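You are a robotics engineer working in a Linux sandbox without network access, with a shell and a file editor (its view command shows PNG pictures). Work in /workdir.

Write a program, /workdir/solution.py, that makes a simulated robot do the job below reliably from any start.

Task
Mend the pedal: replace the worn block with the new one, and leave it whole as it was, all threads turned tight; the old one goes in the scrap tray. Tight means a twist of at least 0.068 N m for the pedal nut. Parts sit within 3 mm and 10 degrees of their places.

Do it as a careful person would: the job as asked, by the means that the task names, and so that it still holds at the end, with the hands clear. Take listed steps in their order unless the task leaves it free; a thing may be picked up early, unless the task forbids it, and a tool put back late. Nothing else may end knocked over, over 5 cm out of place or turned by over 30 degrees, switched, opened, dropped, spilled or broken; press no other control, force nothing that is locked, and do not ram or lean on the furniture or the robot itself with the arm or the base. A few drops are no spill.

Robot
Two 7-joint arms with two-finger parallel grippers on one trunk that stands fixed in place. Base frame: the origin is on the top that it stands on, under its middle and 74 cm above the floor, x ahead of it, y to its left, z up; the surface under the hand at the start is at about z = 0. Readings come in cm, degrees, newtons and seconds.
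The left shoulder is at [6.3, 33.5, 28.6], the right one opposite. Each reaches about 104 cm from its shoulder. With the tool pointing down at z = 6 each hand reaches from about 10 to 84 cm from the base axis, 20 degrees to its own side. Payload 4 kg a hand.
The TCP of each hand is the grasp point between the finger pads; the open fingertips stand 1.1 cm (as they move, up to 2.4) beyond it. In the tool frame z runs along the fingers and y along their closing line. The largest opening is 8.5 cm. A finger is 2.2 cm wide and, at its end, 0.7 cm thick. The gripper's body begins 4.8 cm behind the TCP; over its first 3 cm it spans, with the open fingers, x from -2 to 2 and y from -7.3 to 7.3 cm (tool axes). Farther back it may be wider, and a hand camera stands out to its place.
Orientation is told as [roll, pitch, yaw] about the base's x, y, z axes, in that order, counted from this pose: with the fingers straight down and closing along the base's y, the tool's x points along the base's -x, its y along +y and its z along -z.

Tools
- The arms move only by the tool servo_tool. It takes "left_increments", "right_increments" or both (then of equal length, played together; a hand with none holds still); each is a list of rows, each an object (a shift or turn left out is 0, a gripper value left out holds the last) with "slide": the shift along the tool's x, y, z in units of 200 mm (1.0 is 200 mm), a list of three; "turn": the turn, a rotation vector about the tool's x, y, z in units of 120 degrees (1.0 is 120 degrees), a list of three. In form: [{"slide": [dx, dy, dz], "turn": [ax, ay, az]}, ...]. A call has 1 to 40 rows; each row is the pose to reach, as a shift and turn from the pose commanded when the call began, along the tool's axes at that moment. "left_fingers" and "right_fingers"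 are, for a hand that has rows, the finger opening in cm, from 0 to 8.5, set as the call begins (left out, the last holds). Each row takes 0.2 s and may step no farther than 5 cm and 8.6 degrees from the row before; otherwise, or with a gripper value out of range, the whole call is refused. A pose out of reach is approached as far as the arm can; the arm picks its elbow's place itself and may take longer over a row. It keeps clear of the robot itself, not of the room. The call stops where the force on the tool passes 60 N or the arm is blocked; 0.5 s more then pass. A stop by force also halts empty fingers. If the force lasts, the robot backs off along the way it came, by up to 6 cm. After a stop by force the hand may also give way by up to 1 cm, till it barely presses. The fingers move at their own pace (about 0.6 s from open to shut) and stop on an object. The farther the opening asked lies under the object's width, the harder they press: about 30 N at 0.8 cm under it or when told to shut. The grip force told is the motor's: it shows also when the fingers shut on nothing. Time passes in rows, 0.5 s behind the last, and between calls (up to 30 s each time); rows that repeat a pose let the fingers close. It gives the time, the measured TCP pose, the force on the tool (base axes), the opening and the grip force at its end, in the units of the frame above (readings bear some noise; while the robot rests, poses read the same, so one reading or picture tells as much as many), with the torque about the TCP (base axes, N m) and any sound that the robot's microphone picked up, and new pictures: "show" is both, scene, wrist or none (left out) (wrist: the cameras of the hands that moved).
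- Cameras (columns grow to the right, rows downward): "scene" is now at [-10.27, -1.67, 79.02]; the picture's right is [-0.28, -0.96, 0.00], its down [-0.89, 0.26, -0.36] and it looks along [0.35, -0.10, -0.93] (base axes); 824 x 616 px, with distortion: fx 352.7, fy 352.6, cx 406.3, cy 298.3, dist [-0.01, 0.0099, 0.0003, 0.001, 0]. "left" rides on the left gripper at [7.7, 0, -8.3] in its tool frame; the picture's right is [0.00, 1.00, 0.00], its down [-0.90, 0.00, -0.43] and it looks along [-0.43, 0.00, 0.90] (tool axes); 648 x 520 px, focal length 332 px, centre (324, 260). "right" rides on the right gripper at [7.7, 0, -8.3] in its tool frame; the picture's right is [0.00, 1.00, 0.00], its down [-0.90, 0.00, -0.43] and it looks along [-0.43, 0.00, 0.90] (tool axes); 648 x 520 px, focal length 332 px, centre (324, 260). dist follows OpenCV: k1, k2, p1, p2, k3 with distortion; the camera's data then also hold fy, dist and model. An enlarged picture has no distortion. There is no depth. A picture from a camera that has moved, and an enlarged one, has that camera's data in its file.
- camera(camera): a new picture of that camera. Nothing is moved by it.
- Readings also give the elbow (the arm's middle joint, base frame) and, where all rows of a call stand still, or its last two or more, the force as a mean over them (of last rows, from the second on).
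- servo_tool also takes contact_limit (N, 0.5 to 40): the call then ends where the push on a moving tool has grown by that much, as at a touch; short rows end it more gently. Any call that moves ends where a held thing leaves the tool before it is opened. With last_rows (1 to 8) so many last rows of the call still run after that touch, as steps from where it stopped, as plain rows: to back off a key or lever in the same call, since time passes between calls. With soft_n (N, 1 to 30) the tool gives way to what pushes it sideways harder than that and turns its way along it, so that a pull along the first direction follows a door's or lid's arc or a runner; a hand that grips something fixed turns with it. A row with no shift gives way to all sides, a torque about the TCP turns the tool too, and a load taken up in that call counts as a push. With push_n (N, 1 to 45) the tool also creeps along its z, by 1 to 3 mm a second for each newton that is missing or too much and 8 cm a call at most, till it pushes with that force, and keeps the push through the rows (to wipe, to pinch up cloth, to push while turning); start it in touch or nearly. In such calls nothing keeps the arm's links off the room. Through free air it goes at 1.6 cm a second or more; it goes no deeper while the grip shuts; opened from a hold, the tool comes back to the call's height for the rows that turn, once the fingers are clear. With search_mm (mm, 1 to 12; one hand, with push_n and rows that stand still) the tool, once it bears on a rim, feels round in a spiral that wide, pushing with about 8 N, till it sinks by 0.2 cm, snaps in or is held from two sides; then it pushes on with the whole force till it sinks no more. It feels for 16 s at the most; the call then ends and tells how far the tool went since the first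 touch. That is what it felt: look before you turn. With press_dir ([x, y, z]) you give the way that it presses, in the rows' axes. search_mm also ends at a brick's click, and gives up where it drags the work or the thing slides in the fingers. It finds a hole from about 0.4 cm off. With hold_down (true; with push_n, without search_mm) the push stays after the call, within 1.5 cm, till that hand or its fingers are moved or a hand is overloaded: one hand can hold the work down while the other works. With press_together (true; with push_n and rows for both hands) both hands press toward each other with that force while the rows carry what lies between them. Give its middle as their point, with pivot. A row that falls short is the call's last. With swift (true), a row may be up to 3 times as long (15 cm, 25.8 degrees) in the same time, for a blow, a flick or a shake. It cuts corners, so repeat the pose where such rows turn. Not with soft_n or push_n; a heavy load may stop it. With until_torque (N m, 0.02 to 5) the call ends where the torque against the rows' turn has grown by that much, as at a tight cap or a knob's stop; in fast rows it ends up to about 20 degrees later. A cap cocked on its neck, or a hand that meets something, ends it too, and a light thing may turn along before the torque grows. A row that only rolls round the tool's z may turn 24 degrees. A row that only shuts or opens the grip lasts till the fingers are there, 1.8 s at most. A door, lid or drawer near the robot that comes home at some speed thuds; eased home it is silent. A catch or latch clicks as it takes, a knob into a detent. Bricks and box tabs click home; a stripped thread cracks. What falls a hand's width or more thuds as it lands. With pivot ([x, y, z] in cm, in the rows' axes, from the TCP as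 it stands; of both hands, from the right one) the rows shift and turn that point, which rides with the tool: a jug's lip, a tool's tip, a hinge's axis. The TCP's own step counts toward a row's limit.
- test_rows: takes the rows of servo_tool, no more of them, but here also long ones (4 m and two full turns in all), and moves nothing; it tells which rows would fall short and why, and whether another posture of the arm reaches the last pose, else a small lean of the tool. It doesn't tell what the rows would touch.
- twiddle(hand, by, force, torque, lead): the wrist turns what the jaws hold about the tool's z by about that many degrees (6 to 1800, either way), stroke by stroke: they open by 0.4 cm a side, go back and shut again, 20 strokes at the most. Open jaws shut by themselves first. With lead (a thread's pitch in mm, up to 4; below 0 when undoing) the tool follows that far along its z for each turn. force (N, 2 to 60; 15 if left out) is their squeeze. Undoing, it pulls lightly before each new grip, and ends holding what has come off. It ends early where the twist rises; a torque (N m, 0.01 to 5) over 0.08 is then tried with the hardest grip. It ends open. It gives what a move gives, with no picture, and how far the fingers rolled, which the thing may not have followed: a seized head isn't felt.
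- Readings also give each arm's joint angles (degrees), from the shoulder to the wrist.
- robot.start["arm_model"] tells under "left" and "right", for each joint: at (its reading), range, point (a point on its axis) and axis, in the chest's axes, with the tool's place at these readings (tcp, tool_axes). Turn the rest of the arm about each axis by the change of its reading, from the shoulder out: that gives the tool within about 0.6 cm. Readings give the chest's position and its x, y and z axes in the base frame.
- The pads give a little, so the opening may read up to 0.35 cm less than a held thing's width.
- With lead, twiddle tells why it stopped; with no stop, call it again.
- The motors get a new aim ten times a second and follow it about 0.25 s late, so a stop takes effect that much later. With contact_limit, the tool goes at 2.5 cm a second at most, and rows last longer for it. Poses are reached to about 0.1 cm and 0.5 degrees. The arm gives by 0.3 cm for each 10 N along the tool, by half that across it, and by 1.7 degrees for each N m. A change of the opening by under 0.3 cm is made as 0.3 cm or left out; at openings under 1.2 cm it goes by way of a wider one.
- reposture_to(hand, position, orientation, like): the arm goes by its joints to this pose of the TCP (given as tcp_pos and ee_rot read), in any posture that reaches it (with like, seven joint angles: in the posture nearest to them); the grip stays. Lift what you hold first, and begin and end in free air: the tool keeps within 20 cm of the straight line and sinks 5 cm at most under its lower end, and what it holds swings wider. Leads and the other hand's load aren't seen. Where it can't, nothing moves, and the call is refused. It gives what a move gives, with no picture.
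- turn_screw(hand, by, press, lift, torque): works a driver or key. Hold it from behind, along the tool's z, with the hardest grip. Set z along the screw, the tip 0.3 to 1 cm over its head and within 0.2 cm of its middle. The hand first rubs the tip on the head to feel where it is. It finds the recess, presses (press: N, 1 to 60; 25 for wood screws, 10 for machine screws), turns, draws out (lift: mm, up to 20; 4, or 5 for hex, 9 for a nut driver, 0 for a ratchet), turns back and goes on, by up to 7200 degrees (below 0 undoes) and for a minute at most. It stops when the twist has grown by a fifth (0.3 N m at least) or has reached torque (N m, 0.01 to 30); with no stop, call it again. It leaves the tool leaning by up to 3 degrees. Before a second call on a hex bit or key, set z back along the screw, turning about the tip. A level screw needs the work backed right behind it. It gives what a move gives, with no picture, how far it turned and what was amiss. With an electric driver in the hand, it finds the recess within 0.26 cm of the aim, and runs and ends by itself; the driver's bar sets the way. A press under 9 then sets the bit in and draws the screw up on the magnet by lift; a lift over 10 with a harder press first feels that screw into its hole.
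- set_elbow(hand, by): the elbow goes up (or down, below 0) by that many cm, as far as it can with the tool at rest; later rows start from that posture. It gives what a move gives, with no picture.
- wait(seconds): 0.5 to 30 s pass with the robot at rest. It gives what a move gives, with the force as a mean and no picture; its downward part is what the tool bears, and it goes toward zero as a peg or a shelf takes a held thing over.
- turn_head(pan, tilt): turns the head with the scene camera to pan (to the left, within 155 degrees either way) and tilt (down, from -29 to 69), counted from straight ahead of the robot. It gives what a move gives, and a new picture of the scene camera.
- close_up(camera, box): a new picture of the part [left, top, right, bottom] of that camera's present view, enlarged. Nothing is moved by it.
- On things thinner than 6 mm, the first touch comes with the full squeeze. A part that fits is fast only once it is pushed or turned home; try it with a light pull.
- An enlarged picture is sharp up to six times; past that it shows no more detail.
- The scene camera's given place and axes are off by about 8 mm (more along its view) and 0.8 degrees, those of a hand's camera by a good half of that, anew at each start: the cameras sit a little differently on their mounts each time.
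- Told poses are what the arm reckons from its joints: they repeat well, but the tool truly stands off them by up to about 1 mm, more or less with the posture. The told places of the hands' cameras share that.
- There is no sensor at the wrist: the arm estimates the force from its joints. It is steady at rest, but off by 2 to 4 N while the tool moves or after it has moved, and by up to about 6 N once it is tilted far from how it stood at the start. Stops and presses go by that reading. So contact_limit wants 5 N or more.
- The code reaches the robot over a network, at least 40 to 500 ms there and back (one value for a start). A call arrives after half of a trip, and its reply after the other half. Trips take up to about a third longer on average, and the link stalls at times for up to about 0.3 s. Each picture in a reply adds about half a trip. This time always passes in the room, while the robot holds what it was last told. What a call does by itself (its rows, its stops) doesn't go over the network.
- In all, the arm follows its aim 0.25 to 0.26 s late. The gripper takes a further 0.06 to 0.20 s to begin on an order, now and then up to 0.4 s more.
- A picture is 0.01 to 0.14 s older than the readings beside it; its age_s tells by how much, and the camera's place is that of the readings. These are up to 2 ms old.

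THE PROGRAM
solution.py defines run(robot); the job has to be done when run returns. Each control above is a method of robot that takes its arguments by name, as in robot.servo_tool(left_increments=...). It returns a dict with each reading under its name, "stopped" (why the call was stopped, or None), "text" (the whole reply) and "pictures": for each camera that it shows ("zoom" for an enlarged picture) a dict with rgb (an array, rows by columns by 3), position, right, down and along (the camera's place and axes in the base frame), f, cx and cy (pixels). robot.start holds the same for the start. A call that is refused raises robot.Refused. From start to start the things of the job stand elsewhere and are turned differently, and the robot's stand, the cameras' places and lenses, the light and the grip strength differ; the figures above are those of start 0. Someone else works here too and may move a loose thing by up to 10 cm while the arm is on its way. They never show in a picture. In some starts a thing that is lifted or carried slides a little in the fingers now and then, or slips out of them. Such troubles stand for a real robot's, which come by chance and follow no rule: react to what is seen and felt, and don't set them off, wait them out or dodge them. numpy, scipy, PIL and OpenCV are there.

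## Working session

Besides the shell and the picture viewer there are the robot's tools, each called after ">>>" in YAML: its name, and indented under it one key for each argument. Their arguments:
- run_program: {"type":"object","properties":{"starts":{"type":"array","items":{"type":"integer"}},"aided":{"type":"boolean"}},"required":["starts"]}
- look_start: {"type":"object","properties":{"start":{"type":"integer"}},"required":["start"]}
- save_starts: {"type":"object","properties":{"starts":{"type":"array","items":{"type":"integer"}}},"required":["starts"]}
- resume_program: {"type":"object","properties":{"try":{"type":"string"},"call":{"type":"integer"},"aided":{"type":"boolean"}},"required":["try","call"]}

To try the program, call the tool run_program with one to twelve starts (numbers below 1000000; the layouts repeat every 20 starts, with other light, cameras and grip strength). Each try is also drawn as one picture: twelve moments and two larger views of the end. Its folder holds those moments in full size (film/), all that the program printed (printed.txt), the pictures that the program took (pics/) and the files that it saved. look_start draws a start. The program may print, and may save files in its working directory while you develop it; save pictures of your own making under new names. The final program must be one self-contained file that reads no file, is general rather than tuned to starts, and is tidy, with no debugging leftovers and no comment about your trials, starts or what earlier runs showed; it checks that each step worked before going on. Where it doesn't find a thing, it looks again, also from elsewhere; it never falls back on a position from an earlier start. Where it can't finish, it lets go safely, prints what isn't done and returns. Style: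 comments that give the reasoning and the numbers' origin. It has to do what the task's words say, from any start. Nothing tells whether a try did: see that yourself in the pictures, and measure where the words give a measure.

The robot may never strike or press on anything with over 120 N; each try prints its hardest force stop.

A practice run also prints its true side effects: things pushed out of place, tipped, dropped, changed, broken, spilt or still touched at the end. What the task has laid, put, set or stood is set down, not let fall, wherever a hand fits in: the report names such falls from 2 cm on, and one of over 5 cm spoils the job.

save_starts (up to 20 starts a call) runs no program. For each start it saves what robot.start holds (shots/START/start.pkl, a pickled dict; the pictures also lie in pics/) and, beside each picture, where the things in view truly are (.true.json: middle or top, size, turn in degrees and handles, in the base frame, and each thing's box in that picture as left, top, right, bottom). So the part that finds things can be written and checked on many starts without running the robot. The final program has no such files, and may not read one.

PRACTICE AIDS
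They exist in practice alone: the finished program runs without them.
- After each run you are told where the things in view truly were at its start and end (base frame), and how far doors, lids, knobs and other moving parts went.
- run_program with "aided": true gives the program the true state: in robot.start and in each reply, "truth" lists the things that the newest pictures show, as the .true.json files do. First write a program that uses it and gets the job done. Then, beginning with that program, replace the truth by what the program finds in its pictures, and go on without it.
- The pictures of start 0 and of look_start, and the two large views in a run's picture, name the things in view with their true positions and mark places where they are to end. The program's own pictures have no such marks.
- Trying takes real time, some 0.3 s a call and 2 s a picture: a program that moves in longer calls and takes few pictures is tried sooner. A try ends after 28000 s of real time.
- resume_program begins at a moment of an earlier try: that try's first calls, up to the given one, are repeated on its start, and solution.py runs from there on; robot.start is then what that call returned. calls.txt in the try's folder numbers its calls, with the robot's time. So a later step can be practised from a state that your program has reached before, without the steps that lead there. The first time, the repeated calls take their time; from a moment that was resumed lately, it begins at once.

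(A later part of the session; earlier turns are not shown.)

```bash
cd /workdir && sed -n 1,540p src/d_job.py
```

```text
# ---------------------------------------------------------------------------------------- the job

KINDS = {'cap': CAP, 'first nut': NUT, 'second nut': NUT, 'end plate': PLATE,
         'worn block': WORN, 'new block': BLOCK, 'tray': TRAY}
SMALL = CAP, NUT        # the jaws can take these any way round
GOOD_FIT = 0.55         # true fits have most of their rim on edges, false ones under half
NUT_OPENING = 1.7       # clears the nut's corners (1.15), while the fingers clear the axle
STROKE = 180            # a multiple of 60, so that the next grip meets flats again
LEAD = PITCH * STROKE / 360
TILTS = -30, 59         # with the fingertips on the ground, the housing still clears it by 1.5 cm


def outline_of(points):
    """Points every 0.5 cm round a body's footprint."""
    ring = cv2.convexHull(points[:, :2].astype(np.float32))[:, 0]
    ring = cv2.approxPolyDP(ring, 0.05, True)[:, 0]
    return np.vstack([np.linspace(a, b, int(np.linalg.norm(b - a) / 0.5) + 1, endpoint=False)
                      for a, b in zip(ring, np.roll(ring, -1, 0))])


def walls(points):
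    """Points on upright walls round a body, as high as its top."""
    return np.array([(x, y, z) for x, y in outline_of(points) for z in np.arange(points[:, 2].max(), -1, -0.8)])


def outside(body, points):
    """About how far points lie outside a body's footprint; below 0 inside it."""
    sides = ConvexHull(body[:, :2]).equations
    return (points[..., :2] @ sides[:, :2].T + sides[:, 2]).max(-1)


def turned(T, angles, axis=(0, 0, 1)):
    return [nudged(T, np.concatenate([np.zeros(3), angle * np.array(axis)])) for angle in angles]


def all_yaws(kind, place, tipped):
    if tipped % 180:
        return [resting(kind, place, yaw, tipped) for yaw in range(0, 360, 10)]
    return [resting(kind, place, yaw, tipped) for yaw in range(0, kind.period, 10)]


def tipping(kind, T):
    """Which of its ways to lie a part is nearest to."""
    angle = np.degrees(np.arccos(np.clip(T[2, 2], -1, 1)))
    return min((0, *kind.falls), key=lambda way: abs(way - angle))


def opening_for(kind):
    return kind.width + 1.6


def squared_yaw(kind, T, yaw):
    """The nearest yaw at which the jaws meet a part's sides squarely."""
    return nearest(heading(T[:3, 0]), yaw, kind.period) if on_end(T) or kind is PLATE else nearest(heading(T[:3, 2]), yaw, 180)


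def grasp(kind, T, yaw, tilt=0, shift=0):
    """The state that grips a part at T near this yaw, and the part's pose once the jaws square it.
    The part comes to lie `shift` off the middle of the pads."""
    if kind not in SMALL or abs(squared_yaw(kind, T, yaw) - yaw) < 15:
        yaw = squared_yaw(kind, T, yaw)
    tipped = np.degrees(np.arctan2(-turn('z', yaw)[:, 0] @ T[:3, 2], T[2, 2]))
    if abs(abs(tipped) - tipping(kind, T)) < 8:
        tipped = tipping(kind, T) * (np.sign(tipped) if kind in SMALL else 1)   # a block's two ends are alike
    ground = ground_under(kind, T)
    T = resting(kind, ground, yaw, tipped)
    state = np.array([0, 0, 0, yaw, tilt], float)
    state[:3] = put(T, (0, 0, kind.grip + 0.3)) - put(tool_pose(state), (shift, 0, tip(kind.width)))
    tips = put(tool_pose(state), box((-1.1, 1.1), [0], [tip(kind.width)]))
    state[2] += ground[2] + kind.grip * on_end(T) - tips[:, 2].min()
    return state, T


def upright_tilt(in_hand):
    """The hand's tilt at which a part with this pose in its frame stands upright."""
    return nearest(np.degrees(np.arctan2(in_hand[0, 2], -in_hand[2, 2])), 45, 360)


def putting(kind, in_hand):
    """The hand's tilt for putting a part down as nearly upright as can be, and how it then lies.
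    Cap and nut tip over only beyond 45 degrees, so from 35 they right themselves."""
    upright = upright_tilt(in_hand)
    if kind in SMALL and abs(upright) < 20:
        return 0, 0
    for way in (0, 90, -90):
        slack = 35 if kind in SMALL and way == 0 else 10
        if TILTS[0] - slack < upright - way < TILTS[1] + slack and (way or kind is not WORN or upright < 40):
            return np.clip(upright - way, *TILTS), abs(way)
    return 0, 180


class Job:

    def __init__(self, robot):
        self.robot = robot
        self.hand = Hand(robot, 'right')
        self.lens = View(robot.start['pictures']['right'])  # for aiming enlarged pictures
        self.lens_on_tool = np.linalg.inv(self.hand.pose) @ self.lens.told
        self.mount, self.cast = np.zeros(6), np.zeros(2)    # the camera's errors of pose and colour
        self.pedal = self.board = self.leaflet = None       # their poses
        self.seats = {}                                     # name -> y and height of its foot on the pedal
        self.seated = set()                                 # the names of the parts that are on it
        self.lying = {}                                     # name -> pose, of the loose things
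        self.held, self.in_hand = None, None                # a name, and its pose in the tool's frame
        self.square = False                                 # whether it is held well enough to be fitted
        self.marks = np.zeros((0, 2))                       # where else the wood is not bare
        self.used = []                                      # name, place and yaw of each putting down
        self.to_do = ([(self.strip, name) for name in ('cap', 'first nut', 'second nut', 'end plate')]
                      + [(self.scrap, 'worn block')]
                      + [(self.refit, name) for name in ('new block', 'end plate', 'first nut', 'second nut', 'cap')])
        DEV.job = self  #dev

    # ------------------------------------------------------------------------------------ looking

    def look(self, points=None, hide=()):
        """A picture from the hand, enlarged to show these points; the fingers are masked."""
        hand = self.hand
        if points is None:
            picture = DEV.got(self.robot.camera(camera='right'))['pictures']['right']  #dev
            picture = self.robot.camera(camera='right')['pictures']['right']  #final
        else:
            self.lens.told = hand.pose @ self.lens_on_tool
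            self.lens.remount(self.mount)
            size = np.array(self.lens.rgb.shape[1::-1])
            pixels = np.clip(self.lens.project(points), 0, size)
            low, high = pixels.min(0) - 10, pixels.max(0) + 10
            half = size / 2 / np.clip((size / (high - low)).min(), 1, 6)
            middle = np.clip((low + high) / 2, half, size - half)
            corners = [int(round(v)) for v in (*(middle - half), *(middle + half))]
            picture = DEV.got(self.robot.close_up(camera='right', box=corners))['pictures']['zoom']  #dev
            picture = self.robot.close_up(camera='right', box=corners)['pictures']['zoom']  #final
        view = View(picture, self.mount, self.cast)
        fingers = [put(hand.pose, box(*ranges)) for ranges in finger_boxes(hand.width)]
        view.hidden = view.cover(fingers + list(hide))
        DEV.keep(picture)  #dev
        return view

    def on_pedal(self, y, z):
        return put(self.pedal, (0, y, z))

    def on_top(self, level):
        return level > self.pedal[2, 3] + PLATE_SEAT - 2

    def grounded(self, places):
        """These places at the height of the table, the board or the tray's floor."""
        places = np.array(places, float)
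        places[..., 2] = self.board[2, 3] - BOARD_TOP * ~within(self.board, BOARD_HALF, places)
        if 'tray' in self.lying:
            tray = self.lying['tray']
            places[..., 2] = np.where(within(tray, TRAY_INSIDE, places), tray[2, 3] + TRAY_FLOOR, places[..., 2])
        return places

    def pedal_bodies(self):
        return [put(self.pedal, BASE_BODY), put(self.pedal, FRAME_BODY)]

    def loose_bodies(self, *but):
        return [put(T, KINDS[name].body) for name, T in self.lying.items() if name not in but]

    def load(self):
        return [put(self.hand.pose @ self.in_hand, KINDS[self.held].body)] if self.held else []

    def seated_nuts(self):
        return [NUT_BODY + self.on_pedal(*self.seats[name]) for name in self.seated if KINDS[name] is NUT]

    def look_alikes(self, name, level=0):
        """What may hide a thing at this height or be taken for it.  Red and brass stand out even on the pedal."""
        bodies = self.load() + self.loose_bodies(name, 'tray')
        if KINDS[name] in SMALL:
            return bodies + self.seated_nuts()
        return bodies + ([] if self.on_top(level) else self.pedal_bodies()[name != 'tray':])

    def find_pedal(self, view):
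        """The best fits for a red cap over a blue base that stands on wood, the best first."""
        radius, fits = 1.3 * view.f / (view.camera[2, 3] - PEDAL_TOP), []
        for pixel in blobs(view, 'red', radius, 12):
            x, y, _ = view.at_height(pixel, BOARD_TOP + PEDAL_TOP - 0.5)
            if 5 < x < 70 and abs(y) < 60:
                poses = turned(pose((x, y, BOARD_TOP)), range(-90, 90, 10))
                start = sweep(view, CAPPED_PEDAL, poses, (1, 1, 0))
                fits.append(fit([view], CAPPED_PEDAL, start, (1, 1, 1, 1, 1, 10)))
        best = max(fits, key=lambda result: result.quality, default=None)
        if best and best.quality > 0.65:
            self.pedal = pose((*best.pose[:2, 3], BOARD_TOP), turn('z', nearest(heading(best.pose[:3, 0]), 0, 180)))
            return True
        return False

    def spot_pedal(self):
        """Finds the pedal to 2 cm with the head."""
        if not self.find_pedal(View(self.robot.start['pictures']['scene'])) and not any(
                self.find_pedal(View(self.robot.turn_head(pan=pan, tilt=tilt)['pictures']['scene']))
                for pan, tilt in ((0, 68), (30, 55), (-30, 55), (0, 40))):
            raise Failed('no pedal is to be seen')

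    def park_left_hand(self):
        """Out to the left, and so high that its upper arm leans away from the board."""
        left = Hand(self.robot, 'left')
        goal = np.array([26, max(self.pedal[1, 3] + 48, 46), 50, *left.state[3:]])
        left.follow([goal])
        print('   left parked', left.place, left.joints, left.reply['left_elbow'])  #dev
        if np.linalg.norm(left.place - goal[:3]) > 3:
            left.read(self.robot.reposture_to(hand='left', position=goal[:3].tolist(), orientation=[0, 0, 0]))
        self.hand.read(left.reply)

    def overview(self, offset=(0, 0), yaw=0):
        """A whole picture from 40 cm over the board, the camera right above the pedal."""
        state = np.array([*(self.pedal[:2, 3] + offset + 6 * turn('z', yaw)[:2, 0]), 33, yaw, 0])
        for _ in range(20):
            if in_reach(state) and np.linalg.norm(state[:2] - LEFT_SHOULDER[:2]) > 20:
                break
            state[:2] += 0.1 * ((30, 0) - state[:2])
        self.travel(state, fingers=None if self.held else 8.5)
        return self.look(hide=self.load())

    def calibrate(self):
        """Finds how the camera really sits on the hand, from four sides of the pedal."""
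        view = self.overview()
        if not self.find_pedal(view):
            return False
        around = put(self.pedal, box((-6.5, -5.5, 5.5, 6.5), np.arange(-6, 7), [0]))
        wood = sample(view.log, view.project(around)[None])[0]
        self.cast = np.median(wood[:, :2] - wood[:, 1:], 0) - View.WOOD
        place, yaw = self.pedal[:3, 3], heading(self.pedal[:3, 0])
        whole = replace(CAPPED_PEDAL, outlines=CAPPED_PEDAL.outlines + [SEATED_PLATE])
        views, edges = [], []
        for side, ahead, z in ((0, 0, 21), (-90, 4, 24), (-180, 0, 21), (-270, 0, 22), (-90, 0, 20)):
            state = np.array([*(place[:2] + ahead * turn('z', yaw + side)[:2, 0]), z, yaw + side, 0])
            if not self.hand.can_follow(self.route(state)):
                continue
            self.travel(state)
            view = self.look(put(self.pedal, PEDAL.body * (1.3, 1.2, 1)))
            T = sweep(view, CAPPED_PEDAL, [self.pedal], (2, 2, 0))
            T = sweep(view, CAPPED_PEDAL, turned(T, (-2, 0, 2)), (0.6, 0.6, 1.2))
            T = fit([view], CAPPED_PEDAL, T, (1, 1, 1, 1, 1, 2)).pose
            result = fit([view], whole, T, (1, 1, 1, 1, 1, 2))
            if result.quality > GOOD_FIT:
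                found = view.edges(whole, result.pose, 3)
                views.append(view)
                edges.append(found[found[:, 6] > 0])
        if len(views) < 3:
            return False
        # The pedal stands level at its nominal height; the camera is off by some mm and half a degree.
        spread = np.array([2, 2, 0, 0, 0, 3, 0.6, 0.6, 0.6, 0.6, 0.6, 0.6])

        def misses(x):
            for each in views:
                each.remount((x * spread)[6:])
            T = nudged(self.pedal, (x * spread)[:6])
            return np.concatenate([each.misses(e, T) for each, e in zip(views, edges)])

        x = solve(misses, 12, 20)
        x += solve(lambda more: misses(x + more), 12, 1)
        print('   cal', np.round(x * spread, 2), 'misses', np.percentile(abs(misses(x)), [50, 85]).round(2), 'cast', self.cast.round(2))  #dev
        if np.percentile(abs(misses(x)), 85) > 3:           # the pedal has been moved meanwhile
            return False
        self.pedal, self.mount = nudged(self.pedal, (x * spread)[:6]), (x * spread)[6:]
        self.tell_worn_block(views)
        return self.touch_pedal() and self.find_board()

    def tell_worn_block(self, views):
        """The worn block has faded to grey-brown; the sound one is black."""
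        paler = 0
        for view in views:
            across = put(np.linalg.inv(self.pedal), view.camera[:3, 3])[0]
            if abs(across) > 5:
                for side in (-1, 1):
                    face = box([1.2 * np.sign(across)], side * ROD_Y + np.linspace(-0.9, 0.9, 7),
                               BLOCK_SEAT + np.linspace(1, 6, 11))
                    paler += side * np.median(sample(view.light, view.project(put(self.pedal, face))[None]))
        print('   paler', paler)  #dev
        if abs(paler) < 0.1:
            raise Failed('the worn block cannot be told from the sound one')
        y = np.sign(paler) * ROD_Y
        self.seats = {'cap': (0, PLATE_TOP), 'first nut': (y, PLATE_TOP), 'second nut': (-y, PLATE_TOP),
                      'end plate': (0, PLATE_SEAT), 'worn block': (y, BLOCK_SEAT), 'new block': (y, BLOCK_SEAT)}
        self.seated = set(self.seats) - {'new block'}

    def touch_top(self, y, height, limit=TOUCH):
        """Feels with shut fingers how much higher than thought a place on the pedal is."""
        hand = self.hand
        state = np.array([*self.on_pedal(y, height + tip(0)), hand.yaw, 0])
        hand.move(state + (0, 0, 1.2, 0, 0), fingers=0)
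        hand.feel(state[2] - 1.2, limit=limit)
        error = hand.place[2] - state[2]
        DEV.say('touched top, error %.2f' % error)  #dev
        hand.rise(2.5)
        return error

    def touch_pedal(self):
        """A camera that sits higher looks like a pedal that stands lower; a touch tells which."""
        error = self.touch_top(0, PEDAL_TOP)
        if abs(error) > 1:
            return False
        self.pedal[2, 3] += error
        self.mount[:3] += self.lens_on_tool[:3, :3].T @ (0, 0, -error)
        return True

    def find_board(self):
        view = self.overview()
        view.hidden = np.maximum(view.hidden, view.cover(self.pedal_bodies()))
        start = sweep(view, BOARD, turned(self.pedal, range(-45, 46, 3)), (12, 12, 0))
        result = fit([view], BOARD, start, (1, 1, 0, 0, 0, 3))
        self.board = result.pose
        # The leaflet stands behind the board; unless it is seen, it is taken to stand right at the edge.
        self.leaflet = self.board @ pose((BOARD_HALF[0], 0, -BOARD_TOP))
        view.hidden = np.maximum(view.hidden, view.cover([put(self.board, BOARD_BODY)]))
        start = sweep(view, LEAFLET, turned(self.leaflet @ pose((7, 0, 0)), range(-21, 22, 3)), (7, 16, 0))
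        start = sweep(view, LEAFLET, turned(start, range(-4, 5)), (1.5, 1.5, 0))
        foot = fit([view], LEAFLET, start, (1, 1, 0, 0, 0, 3))
        if foot.quality > 0.3:                  # its upper side is no edge, so 0.6 is the most
            self.leaflet = foot.pose
        return result.quality > GOOD_FIT

    def see_pedal(self):
        """Looks where the pedal's base is now; tells whether it stood where it was thought to."""
        before = self.pedal[:3, 3].copy()
        for span in (0.6, 3, 12):
            if span > 5:
                view = self.overview()
            else:
                view = self.look(put(self.pedal, BASE_BODY * (1 + span / 4, 1 + span / 5, 1)), self.load())
            start = sweep(view, PEDAL, turned(self.pedal, span * np.arange(-4, 5)), (span, span, 0))
            result = fit([view], PEDAL, start, (1, 1, 0, 0, 0, 5))
            print('      pedal truth', DEV.tr('body'))  #dev
            if result.quality > 0.7 and result.seen > 0.2:
                self.pedal = result.pose
                return span < 5 and np.linalg.norm(self.pedal[:3, 3] - before) < 1
        raise Failed('the pedal is out of sight')

    def see_held(self):
        """Measures where the part sits in the fingers; tells whether it can be fitted like that."""
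        kind, tool = KINDS[self.held], self.hand.pose
        if kind in SMALL and not self.square:
            return False
        expected, axes = tool @ self.in_hand, tool[:3, :3]
        view = self.look(put(expected, box((-0.5, 0.5), [0], (-0.5, 0.2))[:, None] + kind.body * 1.15).reshape(-1, 3))
        spin = 3 if kind is PLATE else 0.5      # the plate's round sides don't square it
        start = sweep(view, kind, [expected], (0.2, 0.1, 0), axes)
        result = fit([view], kind, start, (0.3, 0.1, 0.05, 0.5, 0.3, spin), axes)
        print('      in hand', DEV.rel(tool, expected), '->', DEV.rel(tool, result.pose), 'q %.2f' % result.quality, 'truth', DEV.held_truth())  #dev
        moved = np.linalg.norm(result.pose[:3, 3] - expected[:3, 3]) > 0.25
        if moved or result.quality < 0.7:
            # The jaws leave it three ways to slide: along them, down and round their closing line.
            pads = put(tool, (0, 0, tip(kind.width) - 0.5))
            swings = [pose(pads) @ T @ pose(-pads) @ expected for T in turned(np.eye(4), range(-24, 25, 3), axes[:, 1])]
            slid = fit([view], kind, sweep(view, kind, swings, (1, 0.1, 1), axes), (0.5, 0.1, 0.5, 0.5, 8, spin), axes)
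            print('   SLIDSEEN', self.held, DEV.rel(tool, slid.pose), 'q %.2f after %.2f' % (slid.quality, result.quality), DEV.held_truth())  #dev
            if moved or slid.quality > result.quality + 0.1:
                if kind in SMALL:               # only on a long part does the picture tell the three apart
                    self.square = False
                    return False
                result = slid
        if result.quality > 0.4:
            self.in_hand = np.linalg.inv(tool) @ result.pose
        return result.quality > GOOD_FIT and self.square and self.sits_square()

    def examine(self, name, place, span, last=None):
        """Looks closely at a place for a thing, which is likely to lie as it was last seen."""
        kind = KINDS[name]
        last = resting(kind, place, 0) if last is None else last
        poses = {way: all_yaws(kind, place, way) for way in (0, *kind.falls)}
        extent = np.vstack([put(T, kind.body) for each in poses.values() for T in each[::3]])
        view = self.look((extent[:, None] + box((-span, span), (-span, span), [0])).reshape(-1, 3),
                         self.look_alikes(name, place[2]))

        def merit(starts, spread, bonus):
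            result = fit([view], kind, sweep(view, kind, starts, (span, span, 0)), spread)
            return (result.quality + bonus) * (result.seen > 0.3), result

        fits = [merit(each, (1, 1, 0.05, 3, 3, 10), 0.1 * (way == tipping(kind, last))) for way, each in poses.items()]
        if kind.leans and max(fits, key=itemgetter(0))[0] < 0.85:
            # With so many more poses to choose from, a leaning one has to fit clearly better.
            leaning = [resting(kind, place, yaw, way, spin)
                       for yaw, way, spin in product(range(0, 360, 20), kind.leans, (0, 90)[:1 + (kind is PLATE)])]
            fits.append(merit(leaning + [last], (1, 1, 0.7, 10, 10, 10), -0.15))
        print('      truth', DEV.tr(name.split()[-1]))  #dev
        best, result = max(fits, key=itemgetter(0))
        return result._replace(quality=min(best, result.quality))

    def see(self, name):
        """Looks closely where a thing was; tells whether it is there."""
        if name in self.lying:
            kind, T = KINDS[name], self.lying.pop(name)
            result = self.examine(name, ground_under(kind, T), 1.5, T)
            if result.quality > GOOD_FIT:
                self.lying[name] = result.pose
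        return name in self.lying

    def pick_out(self, view, name):
        """Examines what looks like a thing in a whole picture; tells whether it was found."""
        kind, masked, places = KINDS[name], view.hidden, []
        view.hidden = np.maximum(masked, view.cover(self.look_alikes(name)))
        radius = kind.width / 2 * view.f / (view.camera[2, 3] - self.pedal[2, 3])
        for pixel in blobs(view, kind.colour, radius, 30):
            def lying_at(z):
                return np.append(view.at_height(pixel, z + min(kind.height, 4) / 2)[:2], z)

            places.append(self.grounded(lying_at(self.grounded(lying_at(self.board[2, 3]))[2])))
            # It may also have come to lie on the pedal's base or on its top.
            for level, half in ((BASE_TOP, (4, 5)), (PLATE_TOP, (1.7, 4.6))):
                place = lying_at(self.pedal[2, 3] + level)
                places += [place] * bool(within(self.pedal, half, place))
        view.hidden = masked
        places = [place for place in places if put(np.linalg.inv(self.leaflet), place)[0] < 0
                  and in_reach(np.array([*place[:2], 9, middle_yaw(place), 0]), 12)]
        best = Fit(None, 0, 0)
        for place in places[:12] + [self.on_pedal(0, ROD_TOP)] * (kind is PLATE):
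            result = self.examine(name, place, max(1, np.ptp(kind.body, axis=0).max() / 2.5))
            best = max(best, result, key=attrgetter('quality'))
            if best.quality > 0.85:
                break
        if best.quality > GOOD_FIT + 0.1:
            self.lying[name] = best.pose
        return best.quality > GOOD_FIT + 0.1

    def search(self, name):
        """Looks for a thing from above, and from other places if need be; tells whether it was found."""
        self.lying.pop(name, None)
        return any(self.pick_out(self.overview(offset, yaw), name) for offset, yaw in (
            ((0, 0), 0), ((4, 0), -180), ((0, 14), 0), ((0, -14), 0), ((8, 0), 0), ((-8, 0), -180)))

    def survey(self):
        """Notes where the tray and the new block are, and where else the wood is not bare."""
        view = self.overview()
        for name in ('tray', 'new block'):
            if name in (self.held, *self.seated):
                continue
            if not (self.see(name) or self.pick_out(view, name)):
                if not self.search(name):
                    raise Failed(f'the {name} is not to be found')
                view = self.overview()
        xs, ys = np.arange(-16, 14, 0.25), np.arange(-40, 40, 0.25)
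        grid = put(self.board, box(xs, ys, [0])).reshape(len(xs), len(ys), 3)
        pixels = view.project(grid)
        light = sample(view.light, pixels)
        marks = abs(light - cv2.medianBlur(light, 5)) > 0.1                               # print
        marks |= cv2.morphologyEx(light, cv2.MORPH_GRADIENT, np.ones((3, 3))) > 0.3       # edges
        marks |= sample(view.colours['wood'], pixels) < 0.2
        marks &= sample(view.cover(self.loose_bodies('tray')), pixels) < 0.5
        marks |= sample(np.maximum(view.hidden, view.cover(self.pedal_bodies())), pixels, outside=1) > 0.5
        DEV.bare(view, pixels, marks)  #dev
        self.marks = grid[marks][:, :2]

    # ------------------------------------------------------------------------------------- moving

    def hang(self, state):
        """How far the lowest point of the hand and its load is under the TCP."""
        points = hand_corners(self.hand.width)
        if self.held:
            points = np.vstack([points, put(self.in_hand, KINDS[self.held].body)])
        return state[2] - put(tool_pose(state), points)[:, 2].min()

    def route(self, goal):
        """Up, across 2 cm over the pedal, and down.  Far out the arm cannot reach that high.
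        The hand crosses with its fingers straight down: tilted, it would swing the wrist wide."""
        here = self.hand.state
        across = np.linspace(here, goal, int(np.linalg.norm(goal[:2] - here[:2]) / 8) + 2)
        if np.linalg.norm(goal[:2] - here[:2]) > 5 or abs(goal[3] - here[3]) > 20:
            across[:, 4] = 0
        route = [here]
        for state in np.vstack([here, across, goal]):
            lowest = state[2]
            state[2] = max(lowest, self.pedal[2, 3] + PEDAL_TOP + 2 + max(self.hang(state), tip(0)))
            while state[2] > lowest and wrist_distance(state) > 72.5:
                state[2] -= 0.5
            if min(np.abs(state - other).max() for other in (route[-1], goal)) > 0.6:
                route.append(state)
        return route[1:] + [goal]

    def travel(self, goal, fingers=None):
        hand = self.hand
        if abs(hand.tilt) < 5:
            hand.untangle()
        first, *rest = self.route(goal)
        if rest and fingers is not None and fingers > hand.width + 0.3:     # open only up in the air
            hand.move(first)
            hand.move(*rest, fingers=fingers)
        else:
            hand.move(first, *rest, fingers=fingers)
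        hand.raise_elbow()

    def obstacles(self, *but):
        return np.vstack([walls(body) for body in self.pedal_bodies() + self.loose_bodies(*but)]
                         + [put(self.leaflet, LEAFLET_FACE)])

    # ------------------------------------------------------------------- picking up, setting down

    def best_grasp(self, name, tried):
        """The yaw, tilt and shift to take a loose part with.  Room for the hand counts most; then
        a square, upright grip; one that can stand a tipped part up is worth more than both.
        None if there is no room."""
        kind, T, options = KINDS[name], self.lying[name], []
        ground, tall = ground_under(kind, T), np.ptp(put(T, kind.body)[:, 2])
        points, steepest, least = self.obstacles(name), -TILTS[0], 0.1
        if self.on_top(ground[2]):
            # Only a finger's corner fits between the rods and the axle, and it may graze them.
            points, steepest, least = np.vstack([put(self.pedal, POSTS), *self.seated_nuts()]), 45, -0.2
        points = points[(points[:, 2] > ground[2] + 0.3) & (np.linalg.norm((points - ground)[:, :2], axis=1) < 25)]
        tilts = np.arange(-steepest, steepest + 1, 7.5)
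        for yaw, tilt, shift in product(range(-330, 90, 15), tilts, np.linspace(-0.7, 0.7, 5)):
            # A tilted finger stands on one corner, and must not ride over what is thin.
            if abs(np.sin(np.radians(tilt))) * (1.1 + np.sign(tilt) * shift) > 0.3 * tall:
                continue
            state, squared = grasp(kind, T, yaw, tilt, shift)
            if in_reach(state) and abs(state[3] - yaw) <= 15:
                room = clearance(state, (opening_for(kind), kind.width), points)
                put_tilt, way = putting(kind, np.linalg.inv(tool_pose(state)) @ squared)
                merit = (10 * min(room, 0.2) + min(room, 1.2) + 0.2 * min(room, 3)
                         - abs(state[3] - middle_yaw(state)) / 500
                         - abs(squared_yaw(kind, T, state[3]) - state[3]) / 30 - abs(tilt) / 30
                         - abs(shift + 0.35 * (put_tilt > 45))      # near the corner that will be the lower one
                         + 2 * (way < tipping(kind, T))
                         - sum(abs(state[3] - other[0]) < 20 and abs(tilt - other[1]) < 10 for other in tried))
                if room > least:
                    options.append((merit, state, shift))
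        barred = []
        for _, state, shift in sorted(options, key=itemgetter(0), reverse=True):
            if not any(np.allclose(state[3:], other) for other in barred):
                if self.hand.can_follow(self.route(state + (0, 0, self.over(kind, T, state), 0, 0)) + [state]):
                    print('   grasp', name, np.round(state, 1), shift, 'merit %.1f' % _)  #dev
                    return *state[3:], shift
                barred.append(state[3:])
        return None

    def over(self, kind, T, state):
        """The rise from a grasp that brings the fingertips 1.5 cm over the part."""
        return put(T, kind.body)[:, 2].max() + 1.5 + self.hang(state) - state[2]

    def sits_square(self):
        """Whether the held part stands upright in the fingers, with enough of it between them."""
        kind = KINDS[self.held]
        across, _, along = put(self.in_hand, (0, 0, kind.grip)) - (0, 0, tip(kind.width))
        lean, leeway = (3, 0.3) if kind in SMALL else (17, 1.2)
        return abs(upright_tilt(self.in_hand)) < lean and max(abs(across), abs(along)) < leeway

    def hold(self, name, T):
        """Notes that the part at T is now in the fingers, whose jaws have centred it."""
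        self.held, self.in_hand, self.hand.holding = name, np.linalg.inv(self.hand.pose) @ T, True
        self.in_hand[1, 3] = 0
        # A nut that is held by its corners reads wider.
```

```bash
cd /workdir && sed -n 540,1080p src/d_job.py
```

```text
        # A nut that is held by its corners reads wider.
        self.square = self.sits_square() and -0.35 < self.hand.width - KINDS[name].width < 0.1 * KINDS[name].width
        self.lying.pop(name, None)
        self.seated.discard(name)

    def hold_nothing(self):
        self.held, self.hand.holding = None, False

    def close_on(self, name, T, least, most):
        """Shuts the fingers on a part at T; tells whether they stopped between these shares of its width."""
        self.hand.grip(0)
        DEV.say('closed on ' + name)  #dev
        if least < self.hand.width / KINDS[name].width < most:
            self.hold(name, T)
        return bool(self.held)

    def release(self):
        kind = KINDS[self.held]
        self.hold_nothing()
        self.hand.grip(NUT_OPENING if kind is NUT else kind.width + 1)

    def try_grasp(self, name, way):
        """Goes for a loose part in this way; tells whether it is in the hand and lifted."""
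        kind, hand = KINDS[name], self.hand
        state, T = grasp(kind, self.lying[name], *way)
        # Someone may move it meanwhile, so look on arriving and again just over it.
        for farther in (7, 0):
            goal = state + (0, 0, self.over(kind, T, state), 0, 0)
            while farther > 0 and wrist_distance(goal + (0, 0, farther, 0, 0)) > 72.5:
                farther -= 1
            goal[2] += farther
            if hand.width > 8 or np.abs(hand.state - goal)[[0, 1, 3, 4]].max() > 3:
                self.travel(goal, fingers=opening_for(kind))
            else:
                hand.move(goal, fingers=opening_for(kind))
            if not self.see(name):
                return False
            state, T = grasp(kind, self.lying[name], *way)
            if abs(state[3] - way[0]) > 20:
                return False
        hand.move(state + (0, 0, self.over(kind, T, state) - 0.8, 0, 0))
        ground = ground_under(kind, T)[2]
        if self.on_top(ground):
            lowest = self.on_pedal(0, PLATE_TOP + 0.12)[2] + self.hang(state) if kind in SMALL else 0
            hand.feel(max(state[2], lowest), pace=0.25, over=state)
        elif kind.grip > 1 and on_end(T):
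            hand.feel(state[2], pace=0.5, over=state)
        else:
            # What lies low is taken with the fingertips on the ground, which also tells its true height.
            touching = ground + self.hang(state)
            if not hand.feel(touching + 0.9, pace=0.5, over=state):
                hand.feel(touching - 1, over=state)
            error = hand.place[2] - touching
            DEV.say('touched ground, error %.2f' % error)  #dev
            T[2, 3] += error * (abs(error) < 0.35)
        astride = hand.place[2] - self.hang(hand.state) < put(T, kind.body)[:, 2].max() - 0.1
        if astride and self.close_on(name, T, 0.45, 1.35):         # a tipped cap is only half as wide
            # Only what comes up freely is loose.
            if not hand.feel(hand.place[2] + 2.5, pace=0.4):
                return True
            self.hold_nothing()
        hand.grip(opening_for(kind))
        hand.rise(3, pace=1)
        return False

    def pick_up(self, name):
        """Takes a part from wherever it is: from where it lies, else from its seat."""
        if self.held == name:
            return
        if self.held:
            self.put_aside()
        tried = []
        for _ in range(8):
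            if name in self.seated or not (name in self.lying or self.search(name)):
                if self.take_off(name):
                    return
                self.seated.discard(name)
                continue
            way = self.best_grasp(name, tried)
            if (not way or len(tried) > 1) and self.drag(name):
                tried = []
            elif way:
                tried.append(way)
                if self.try_grasp(name, way):
                    return
            else:
                self.make_room(name)
        raise Failed(f'the {name} could not be picked up')

    def ways_out(self, name):
        """The shifts along level ground that take a part farther from everything else, the best first."""
        body = put(self.lying[name], KINDS[name].body)
        rim, tray = outline_of(body), put(self.lying['tray'], TRAY_BODY)
        others = self.pedal_bodies() + self.loose_bodies(name, 'tray') + [put(self.leaflet, LEAFLET_FACE)]
        others = [other for other in others if other[:, 2].max() > body[:, 2].min() + 0.2]
        marks = cKDTree(self.marks[outside(body, self.marks) > 0.5])

        def freedom(shift):
            points = rim + shift[:2]
            gaps = [outside(other, points).min() for other in others]
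            gaps.append((outside(tray, points) * np.sign(outside(tray, rim.mean(0)))).min())
            step = np.ptp(self.grounded(body + shift)[:, 2])
            return min(*gaps, 4) + 0.5 * min(marks.query(points)[0].min(), 2) - 3 * step

        shifts = [length * turn('z', angle)[:, 0] for length in (2.5, 5) for angle in range(0, 360, 20)]
        shifts = [shift for shift in shifts if freedom(shift / 2) > freedom(0 * shift) - 0.2]
        return sorted(shifts, key=freedom, reverse=True)

    def drag(self, name):
        """Presses on a hemmed-in part with shut fingertips and pulls it toward the open, for rubber
        grips better than wood.  Tells whether there was room for that."""
        hand, kind, T = self.hand, KINDS[name], self.lying[name]
        body, ground = put(T, kind.body), ground_under(kind, T)
        if self.on_top(ground[2]) or np.ptp(body[:, 2]) > 7:
            return False
        top, points, options = np.append(ground[:2], body[:, 2].max()), self.obstacles(name), []
        for yaw, tilt in product(range(-330, 90, 15), (0, -15, 15, -30, 30)):
            state = np.array([0, 0, 0, yaw, tilt], float)
            state[:3] = top - put(tool_pose(state), (-1.1 * np.sign(tilt), 0, tip(0)))      # its lower corner
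            room = clearance(state, [0], points)
            if room > 0.1 and in_reach(state):
                options.append((min(room, 1.5) - abs(tilt) / 30 - abs(yaw - middle_yaw(state)) / 500, state))
        for shift, (_, state) in product(self.ways_out(name), sorted(options, key=itemgetter(0), reverse=True)[:20]):
            end = state + (*shift, 0, 0)
            if (in_reach(end) and min(clearance(each, [0], points) for each in ((state + end) / 2, end)) > 0.1
                    and hand.can_follow(self.route(state) + [end])):
                self.travel(state + (0, 0, 1.5, 0, 0), fingers=0)
                hand.feel(ground[2] + self.hang(state) - 0.5, over=state)
                DEV.say('DRAG %s by %s' % (name, shift[:2].round(1)), name.split()[-1])  #dev
                hand.follow([hand.state + end - state], pace=0.4, push_n=6, press_dir=hand.down(), contact_limit=20)
                hand.rise(state[2] + 4 - hand.place[2], pace=1)
                self.lying[name] = pose(shift) @ T
                self.see(name)
                DEV.say('DRAGGED', name.split()[-1])  #dev
                return True
        return False

    def make_room(self, name):
        """Puts away the nearest other part that may be in the hand's way."""
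        gaps = {other: np.linalg.norm((T - self.lying[name])[:2, 3]) for other, T in self.lying.items()
                if other not in (name, 'tray', 'worn block')}
        other = min(gaps, key=gaps.get, default=None)
        way = other and gaps[other] < 12 and self.best_grasp(other, [])
        if not way:
            raise Failed(f'there is no room to grasp the {name}')
        if self.try_grasp(other, way):
            self.put_aside()

    def state_for(self, place, yaw, tilt):
        """The state in which the held part stands on a place, or the fingers do if they reach lower."""
        state = np.array([0, 0, 0, yaw, tilt], float)
        state[:3] = place - ground_under(KINDS[self.held], tool_pose(state) @ self.in_hand)
        state[2] = max(state[2], place[2] + self.hang(state))
        return state

    def putting_state(self, place, yaw):
        return self.state_for(place, yaw, putting(KINDS[self.held], self.in_hand)[0])

    def held_at(self, place, yaw):
        """The state for putting the held part on a place, and its body there."""
        state = self.putting_state(place, yaw)
        return state, put(tool_pose(state) @ self.in_hand, KINDS[self.held].body)

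    def best_spot(self, name, options):
        """The cheapest of these (cost, place, state) where the hand has ample room, else just enough."""
        points, options = self.obstacles(), sorted(options, key=lambda option: option[0])
        room = cache(lambda k: clearance(options[k][2], [opening_for(KINDS[name])], points))
        barred = []
        for need, margin in ((2, 3), (1, 3), (0.5, 0)):
            for k, (_, place, state) in enumerate(options):
                if (in_reach(state, -margin) and room(k) > need
                        and not any(np.abs(state - other).max() < 2.5 for other in barred)):
                    if self.hand.can_follow(self.route(state)):
                        print('   spot for', name, np.round(state, 1), 'need', need)  #dev
                        return place, state[3]
                    barred.append(state)
        raise Failed(f'there is no place to put the {name}')

    def bare_spot(self, name, part_at, marks):
        """Near the pedal, well away from the tall new block, with bare wood under part and fingers."""
        kind, opening = KINDS[name], opening_for(KINDS[name])
        tree = cKDTree(np.vstack([marks] + [outline_of(body) for body in self.loose_bodies()]))
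        places = self.grounded(put(self.board, box(np.arange(-10, 10), np.arange(-36, 37), [0])))
        places = places[(tree.query(places[:, :2])[0] > kind.width / 2 + 0.4) & (places[:, 2] < self.board[2, 3] + 0.1)
                        & (np.linalg.norm(places[:, :2] - LEFT_SHOULDER[:2], axis=1) > 16)]
        cost = np.linalg.norm(places - self.pedal[:3, 3], axis=1)
        for other, T in self.lying.items():
            if other != 'tray' and 'new block' in (name, other):
                cost += 2 * np.maximum(12 - np.linalg.norm(places - T[:3, 3], axis=1), 0)
        options = []
        for yaw in range(-300, 90, 30):
            state, part = part_at(np.zeros(3), yaw)
            fingers = put(tool_pose(state), box((-1.1, 1.1), (-opening / 2 - 1, opening / 2 + 1), [tip(opening)]))
            bare = tree.query(places[:, None, :2] + np.vstack([outline_of(part), outline_of(fingers)]))[0].min(1)
            # A part comes back when its grip was poor, and that may have been the spot's fault.
            again = sum(6 * (np.linalg.norm(places - place, axis=1) < 5) + 4 * (abs(nearest(yaw, was, 180) - was) < 20)
                        for other, place, was in self.used if other == name)
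            costs = cost + again + 10 * np.maximum(1.2 - bare, 0)
            options += [(costs[k] + abs(yaw - middle_yaw(places[k])) / 50,
                         places[k], state + (*places[k], 0, 0)) for k in np.flatnonzero(bare > 0.4)]
        return self.best_spot(name, options)

    def spot_aside(self):
        """A place for the held part; as long as the plate is on the pedal, room is kept for it."""
        def plate_at(place, yaw):
            state, T = grasp(PLATE, resting(PLATE, place, yaw), yaw)
            return state, put(T, PLATE_BODY)

        if 'end plate' in self.seated and 'worn block' in self.seated:
            with suppress(Failed):
                kept = resting(PLATE, *self.bare_spot('end plate', plate_at, self.marks))
                kept = put(kept, box(np.arange(-5, 5.1, 0.5), np.arange(-3.5, 3.6, 0.5), [0]))
                return self.bare_spot(self.held, self.held_at, np.vstack([self.marks, kept[:, :2]]))
        return self.bare_spot(self.held, self.held_at, self.marks)

    def spot_in_tray(self):
        """As near to the tray's middle as the arm can reach."""
        tray, options = self.lying['tray'], []
        for yaw in nearest(heading(tray[:3, 0]), 0, 90) + np.arange(-270, 91, 90):
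            state, part = self.held_at(np.zeros(3), yaw)
            for place in put(tray, box(np.arange(-3.5, 4, 0.5), np.arange(-3, 3.5, 0.5), [TRAY_FLOOR])):
                if within(tray, np.subtract(TRAY_INSIDE, 0.7), part + place).all():
                    options.append((np.linalg.norm(place - tray[:3, 3]) + abs(yaw - middle_yaw(place)) / 100,
                                    place, state + (*place, 0, 0)))
        return self.best_spot(self.held, options)

    def set_down(self, place, yaw):
        """Puts the held part down by feel and looks how it lies; tells whether the way was free."""
        name, hand = self.held, self.hand
        self.travel(self.putting_state(place, yaw) + (0, 0, 3.5, 0, 0))
        doubt = 0.8 if self.see_held() else 2           # how far it may hang lower than thought
        state = self.putting_state(place, yaw)
        hand.move(state + (0, 0, 2.8, 0, 0))
        if hand.feel(state[2] + doubt, pace=0.5, over=state) or not hand.feel(state[2] - doubt - 0.4, over=state):
            hand.rise(2)
            return False
        DEV.say('set down ' + name)  #dev
        kind, T = KINDS[name], hand.pose @ self.in_hand
        self.release()
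        self.lying[name] = resting(kind, place, yaw, tipping(kind, T))
        self.used.append((name, place, yaw))
        hand.rise(self.over(kind, T, hand.state) + 1, pace=1)
        self.see(name)
        return True

    def put_aside(self):
        for _ in range(3):
            if self.set_down(*self.spot_aside()):
                return
            self.survey()
        raise Failed(f'the {self.held} could not be put down')

    # ------------------------------------------------------------------------------- on the pedal

    def work_yaw(self):
        """The jaws close across the pedal, where there is room for the fingers."""
        return nearest(heading(self.pedal[:3, 0]) - 90, middle_yaw(self.pedal[:3, 3]), 180)

    def hover(self, y, opening=None, yaw=None):
        """Brings the hand and its load over a place on the pedal, and looks where that is now."""
        for _ in range(4):
            state = np.array([*self.on_pedal(y, PEDAL_TOP + 1.5), self.work_yaw() if yaw is None else yaw, 0])
            state[2] += max(self.hang(state), tip(0))
            self.travel(state, opening)
            if self.see_pedal():
                return
        raise Failed('the pedal does not stay put')

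    def take_off(self, name):
        """Takes a part off its seat; tells whether there was one."""
        kind, hand, (y, foot) = KINDS[name], self.hand, self.seats[name]
        if kind is NUT:
            return self.unscrew(name)
        for _ in range(2):
            self.hover(y, kind.width + 1.2)
            T = resting(kind, self.on_pedal(y, foot), self.work_yaw())
            state = grasp(kind, T, self.work_yaw())[0]
            hand.move(np.array([*state[:2], hand.place[2] - 0.6, *state[3:]]))
            # Anything of another width would be the pedal itself.
            if not hand.feel(state[2], pace=0.5, limit=8, over=state) and self.close_on(name, T, 0.86, 1.1):
                hand.rise(ROD_TOP - foot + 1.5, pace=0.6 if kind.height > 5 else 0.25)
                DEV.say('lifted ' + name, name.split()[-1], 'body')  #dev
                return True
            hand.grip(kind.width + 1.2)
        return False

    def on_nut(self, y, foot, yaw):
        """The state for gripping the nut at y whose foot is that high: tips just over its foot."""
        return np.array([*self.on_pedal(y, foot + 0.08 + tip(1)), yaw, 0])

    def roll_back(self, state):
        """Lets go of a nut, rolls back, and mends the hand's place if it has crept."""
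        hand = self.hand
        rise = state[2] - hand.place[2]
        hand.roll(state[3] - hand.yaw, rise if abs(rise) > 0.1 else 0, NUT_OPENING)
        if np.linalg.norm(hand.place - state[:3]) > 0.12 or abs(hand.yaw - state[3]) > 3:
            DEV.say('   back, off %s' % np.round(hand.state - state, 2))  #dev
            hand.move(state + (0, 0, 0.4, 0, 0))
            hand.move(state)

    def nut_is_free(self):
        """A lift of 0.2 cm pulls with 7 N at a nut that holds; the pedal would tip at 10 N."""
        hand = self.hand
        z, force = hand.place[2], hand.force[2]
        hand.play([((0, 0, -0.2), (0, 0, 0))] * 3)
        print('      pull dz %.2f dF %.1f' % (hand.place[2] - z, hand.force[2] - force))  #dev
        if hand.place[2] - z > 0.1 and not hand.feel(hand.place[2] + 0.6):
            return True
        hand.play([((0, 0, 0.2), (0, 0, 0))])
        return False

    def unscrew(self, name):
        """Tells whether there was a nut; if so, it ends in the hand."""
        hand, y = self.hand, self.seats[name][0]
        self.hover(y, NUT_OPENING)
        # Any yaw will do: the jaws slide round till they meet the flats.
        state = self.on_nut(y, PLATE_TOP, nearest(heading(self.pedal[:3, 0]), middle_yaw(hand.place) - STROKE / 2, 60))
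        hand.move(np.array([*state[:2], hand.place[2], *state[3:]]))
        hand.move(state + (0, 0, 1.8, 0, 0))
        if hand.feel(state[2], pace=0.4, limit=8, over=state):
            return False
        for stroke in range(1, 21):
            hand.roll(STROKE, LEAD, fingers=0)
            if not 0.85 < hand.width < 1.25:
                hand.grip(NUT_OPENING)
                return False
            # The rod stands 0.7 over the plate: the first four turns cannot free a nut that was home.
            if stroke * LEAD > 0.4 or name not in self.seated:
                on_rod = resting(NUT, self.on_pedal(y, min(PLATE_TOP + stroke * LEAD, ROD_TOP)), hand.yaw)
                in_hand = np.linalg.inv(hand.pose) @ on_rod
                if self.nut_is_free():
                    DEV.say('   undone in %d' % stroke, 'nut')  #dev
                    self.hold(name, hand.pose @ in_hand)
                    hand.rise(1.5, pace=0.5)
                    return True
            state[2] += LEAD * (stroke * LEAD < 0.65)
            self.roll_back(state)
        raise Failed(f'the {name} does not come off')

    def offer(self, yaw=None, shift=(0, 0)):
        """Holds the part just over its rod or axle, and gives the height at which the two would
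        meet; or None, if the part has slid in the fingers."""
        hand, y = self.hand, self.seats[self.held][0]
        self.hover(y, yaw=yaw)
        if not self.see_held():
            return None
        if yaw is None:
            yaw = self.work_yaw() - np.degrees(np.arctan2(-self.in_hand[1, 0], -self.in_hand[0, 0]))
        aim = self.state_for(self.on_pedal(y, ROD_TOP) + (*shift, 0), yaw, upright_tilt(self.in_hand))
        aim[2] = self.on_pedal(y, ROD_TOP)[2] + self.in_hand[2, 3]
        hand.move(aim + (0, 0, 1.0, 0, 0))
        hand.move(aim + (0, 0, 0.4, 0, 0))
        return aim[2]

    def slide_on(self):
        """Puts the held part on its seat and lets go; tells whether it went home."""
        hand, name, kind = self.hand, self.held, KINDS[self.held]
        top = self.offer()
        if top is None:
            return False
        # The long block may slide in the fingers on its way down, but nothing can stop it half way.
        home, leeway = top - ROD_TOP + self.seats[name][1], 0.7 if kind is BLOCK else 0.3
        hand.heard = ''
        hand.feel(home - 0.5)
        DEV.say('lowered %s: over home %.2f' % (name, hand.place[2] - home), name.split()[-1], 'body')  #dev
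        for _ in range(2):
            if hand.place[2] - home > leeway:
                # The holes have little play, and rubber doesn't slide down a chamfer by itself.
                # Once the part is on the rod, feeling round would only drag the pedal.
                search = {'search_mm': 4} if top - hand.place[2] < 1 else {}
                hand.play([((0, 0, 0), (0, 0, 0))] * 2, push_n=6 if search else 10, press_dir=hand.down(), **search)
                DEV.say('searched %s: over home %.2f' % (name, hand.place[2] - home), name.split()[-1], 'body')  #dev
                hand.feel(home - 0.5)
        DEV.say('seated %s: over home %.2f' % (name, hand.place[2] - home), name.split()[-1], 'body')  #dev
        if abs(hand.place[2] - home) > leeway:
            hand.rise(top + 1.5 - hand.place[2], pace=0.4)
            return False
        self.release()
        self.seated.add(name)
        hand.rise(3, pace=1)
        if kind is CAP:
            # It snaps in at 12 to 14 N.  Held by its sides it would slide in the fingers first.
            self.touch_top(0, PEDAL_TOP, limit=18)
            return 'snap' in hand.heard
        return True

    def start_thread(self):
        """Turns the held nut on its rod under a light push; tells whether it has caught."""
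        hand, first = self.hand, 270
        for shift in ((0, 0), (0.15, 0), (-0.15, 0), (0, 0.15), (0, -0.15)):
            top = self.offer(middle_yaw(self.pedal[:3, 3]) + first / 2, shift)
            if top is None:
                break
            hand.feel(top - 0.6)
            DEV.say('   offered nut, sunk %.2f' % (top - hand.place[2]), 'nut')  #dev
            hand.roll(-first, push_n=4, pivot=[float(v) for v in self.in_hand[:3, 3]])
            DEV.say('   started, sunk %.2f' % (top - hand.place[2]), 'nut')  #dev
            if not self.nut_is_free():
                return True
        return False

    def screw_on(self):
        """Screws the held nut down tight; tells whether it is.

        Once the nut stops, its flats prise the jaws apart.  At a squeeze of 20 N or more, on a
        lever of 0.58 cm (a flat's length), that takes at least 0.11 N m; 0.068 are asked for."""
        hand, name, y = self.hand, self.held, self.seats[self.held][0]
        if not self.start_thread():
            return False
        self.hold_nothing()
        self.seated.add(name)
        for stroke in range(1, 21):
            self.roll_back(self.on_nut(y, PLATE_TOP + 0.05, nearest(hand.yaw, middle_yaw(hand.place) + STROKE / 2, 60)))
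            # It takes 6.5 turns in all.  Near the end, short steps keep the jaws from jumping a corner.
            steps = 1 if stroke < 9 else 9
            for step in range(steps):
                hand.roll(-STROKE / steps, -LEAD / steps, fingers=None if step else 0.5)
                if not 0.85 < hand.width < 1.09:
                    break
            DEV.say('   tighten %d/%d twist %.2f grip %.0f' % (stroke, step, hand.twist, hand.reply['right_gripper_force']), 'nut', 'body')  #dev
            if not 0.85 < hand.width < 1.09:
                break
        tight = hand.width >= 1.09
        hand.grip(NUT_OPENING)
        hand.rise(2.5, pace=1)
        # A nut that has jammed on a crossed thread stands higher.
        if tight and abs(self.touch_top(y, PLATE_TOP + NUT.height)) < 0.2:
            return True
        self.seated.discard(name)
        self.unscrew(name)
        return False

    # ----------------------------------------------------------------------------------- in order

    def back_off(self):
        """Lifts the hand clear of whatever it was doing."""
        hand = self.hand
        if not self.held and hand.width < 4:
            hand.grip(hand.width + 0.8)
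        hand.feel(max(hand.place[2] + 1, self.pedal[2, 3] + PEDAL_TOP + 2 + self.hang(hand.state)), pace=0.5, limit=10)

    def persist(self, step, name):
        """Repeats a step till it tells that it has worked; a part that slips away is looked for."""
        failures = 0
        for _ in range(12):
            try:
                if failures:
                    self.back_off()
                if step(name):
                    return
            except Dropped:
                DEV.say('DROPPED ' + name)  #dev
                self.hold_nothing()
                self.hand.rest()
            except (Failed, self.robot.Refused):
                DEV.trouble()  #dev
                failures += 1
                if failures == 3:
                    raise
        raise Failed(f'the {name} cannot be got to its place')

    def in_tray(self, name):
        return within(self.lying['tray'], TRAY_INSIDE, put(self.lying[name], KINDS[name].body)).all()

    def strip(self, name):
        self.survey()
        self.pick_up(name)
        self.put_aside()
        return True

    def scrap(self, name):
        self.survey()
        if name not in (self.held, *self.seated) and (self.see(name) or self.search(name)) and self.in_tray(name):
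            return True
        self.pick_up(name)
        place, yaw = self.spot_in_tray()
        self.travel(self.putting_state(place + (0, 0, 10), yaw))
        return self.see('tray') and self.set_down(*self.spot_in_tray()) and name in self.lying and self.in_tray(name)

    def refit(self, name):
        self.pick_up(name)
        if self.see_held() and (self.screw_on() if KINDS[name] is NUT else self.slide_on()):
            return True
        # Whatever was amiss, a fresh grip from the board is the cure.
        if self.held:
            self.put_aside()
        return False

    def inspect(self):
        """A last look at the pedal: brass and red have to show where the nuts and the cap belong."""
        self.hover(0, 8.5)
        view = self.look(put(self.pedal, FRAME_BODY[FRAME_BODY[:, 2] > PLATE_TOP] * (1.3, 1.2, 1)))
        for name in ('first nut', 'second nut', 'cap'):
            kind = KINDS[name]
            crown = lathe([(share * kind.width, 0.8 * kind.height) for share in (0.1, 0.2, 0.3)])
            pixels = view.project(crown + self.on_pedal(*self.seats[name]))
            if sample(view.colours[kind.colour], pixels[None]).mean() < 0.3:
                raise Failed(f'the {name} is not seen on its seat')

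    def do(self):
        self.spot_pedal()
        self.park_left_hand()
        if not any(self.calibrate() for _ in range(3)):
            raise Failed('the pedal could not be measured')
        while self.to_do:
            step, name = self.to_do[0]
            self.persist(step, name)
            del self.to_do[0]
        self.inspect()
        self.persist(self.scrap, 'worn block')      # it has to be there still
        self.overview()

    def give_up(self):
        """Sets down what is held, if need be just where the hand is, and lifts the hand clear."""
        hand = self.hand
        with suppress(Failed, self.robot.Refused):
            self.back_off()
            if self.held:
                self.put_aside()
        with suppress(Failed, self.robot.Refused):
            if self.held:
                hand.feel(self.hang(hand.state) - 0.5, pace=0.3)
                self.release()
        self.hold_nothing()
        self.back_off()


def run(robot):
    job = Job(robot)
    try:
        job.do()
        print('The pedal is mended.')
    except (Failed, robot.Refused) as failure:
        DEV.trouble()  #dev
        print(f'Stopped: {failure}.')
        print('Not done: ' + ', '.join([f'{step.__name__} the {name}' for step, name in job.to_do] + ['the last check.']))
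        if job.pedal is not None:
            with suppress(robot.Refused):
                job.give_up()
    DEV.end()  #dev
```

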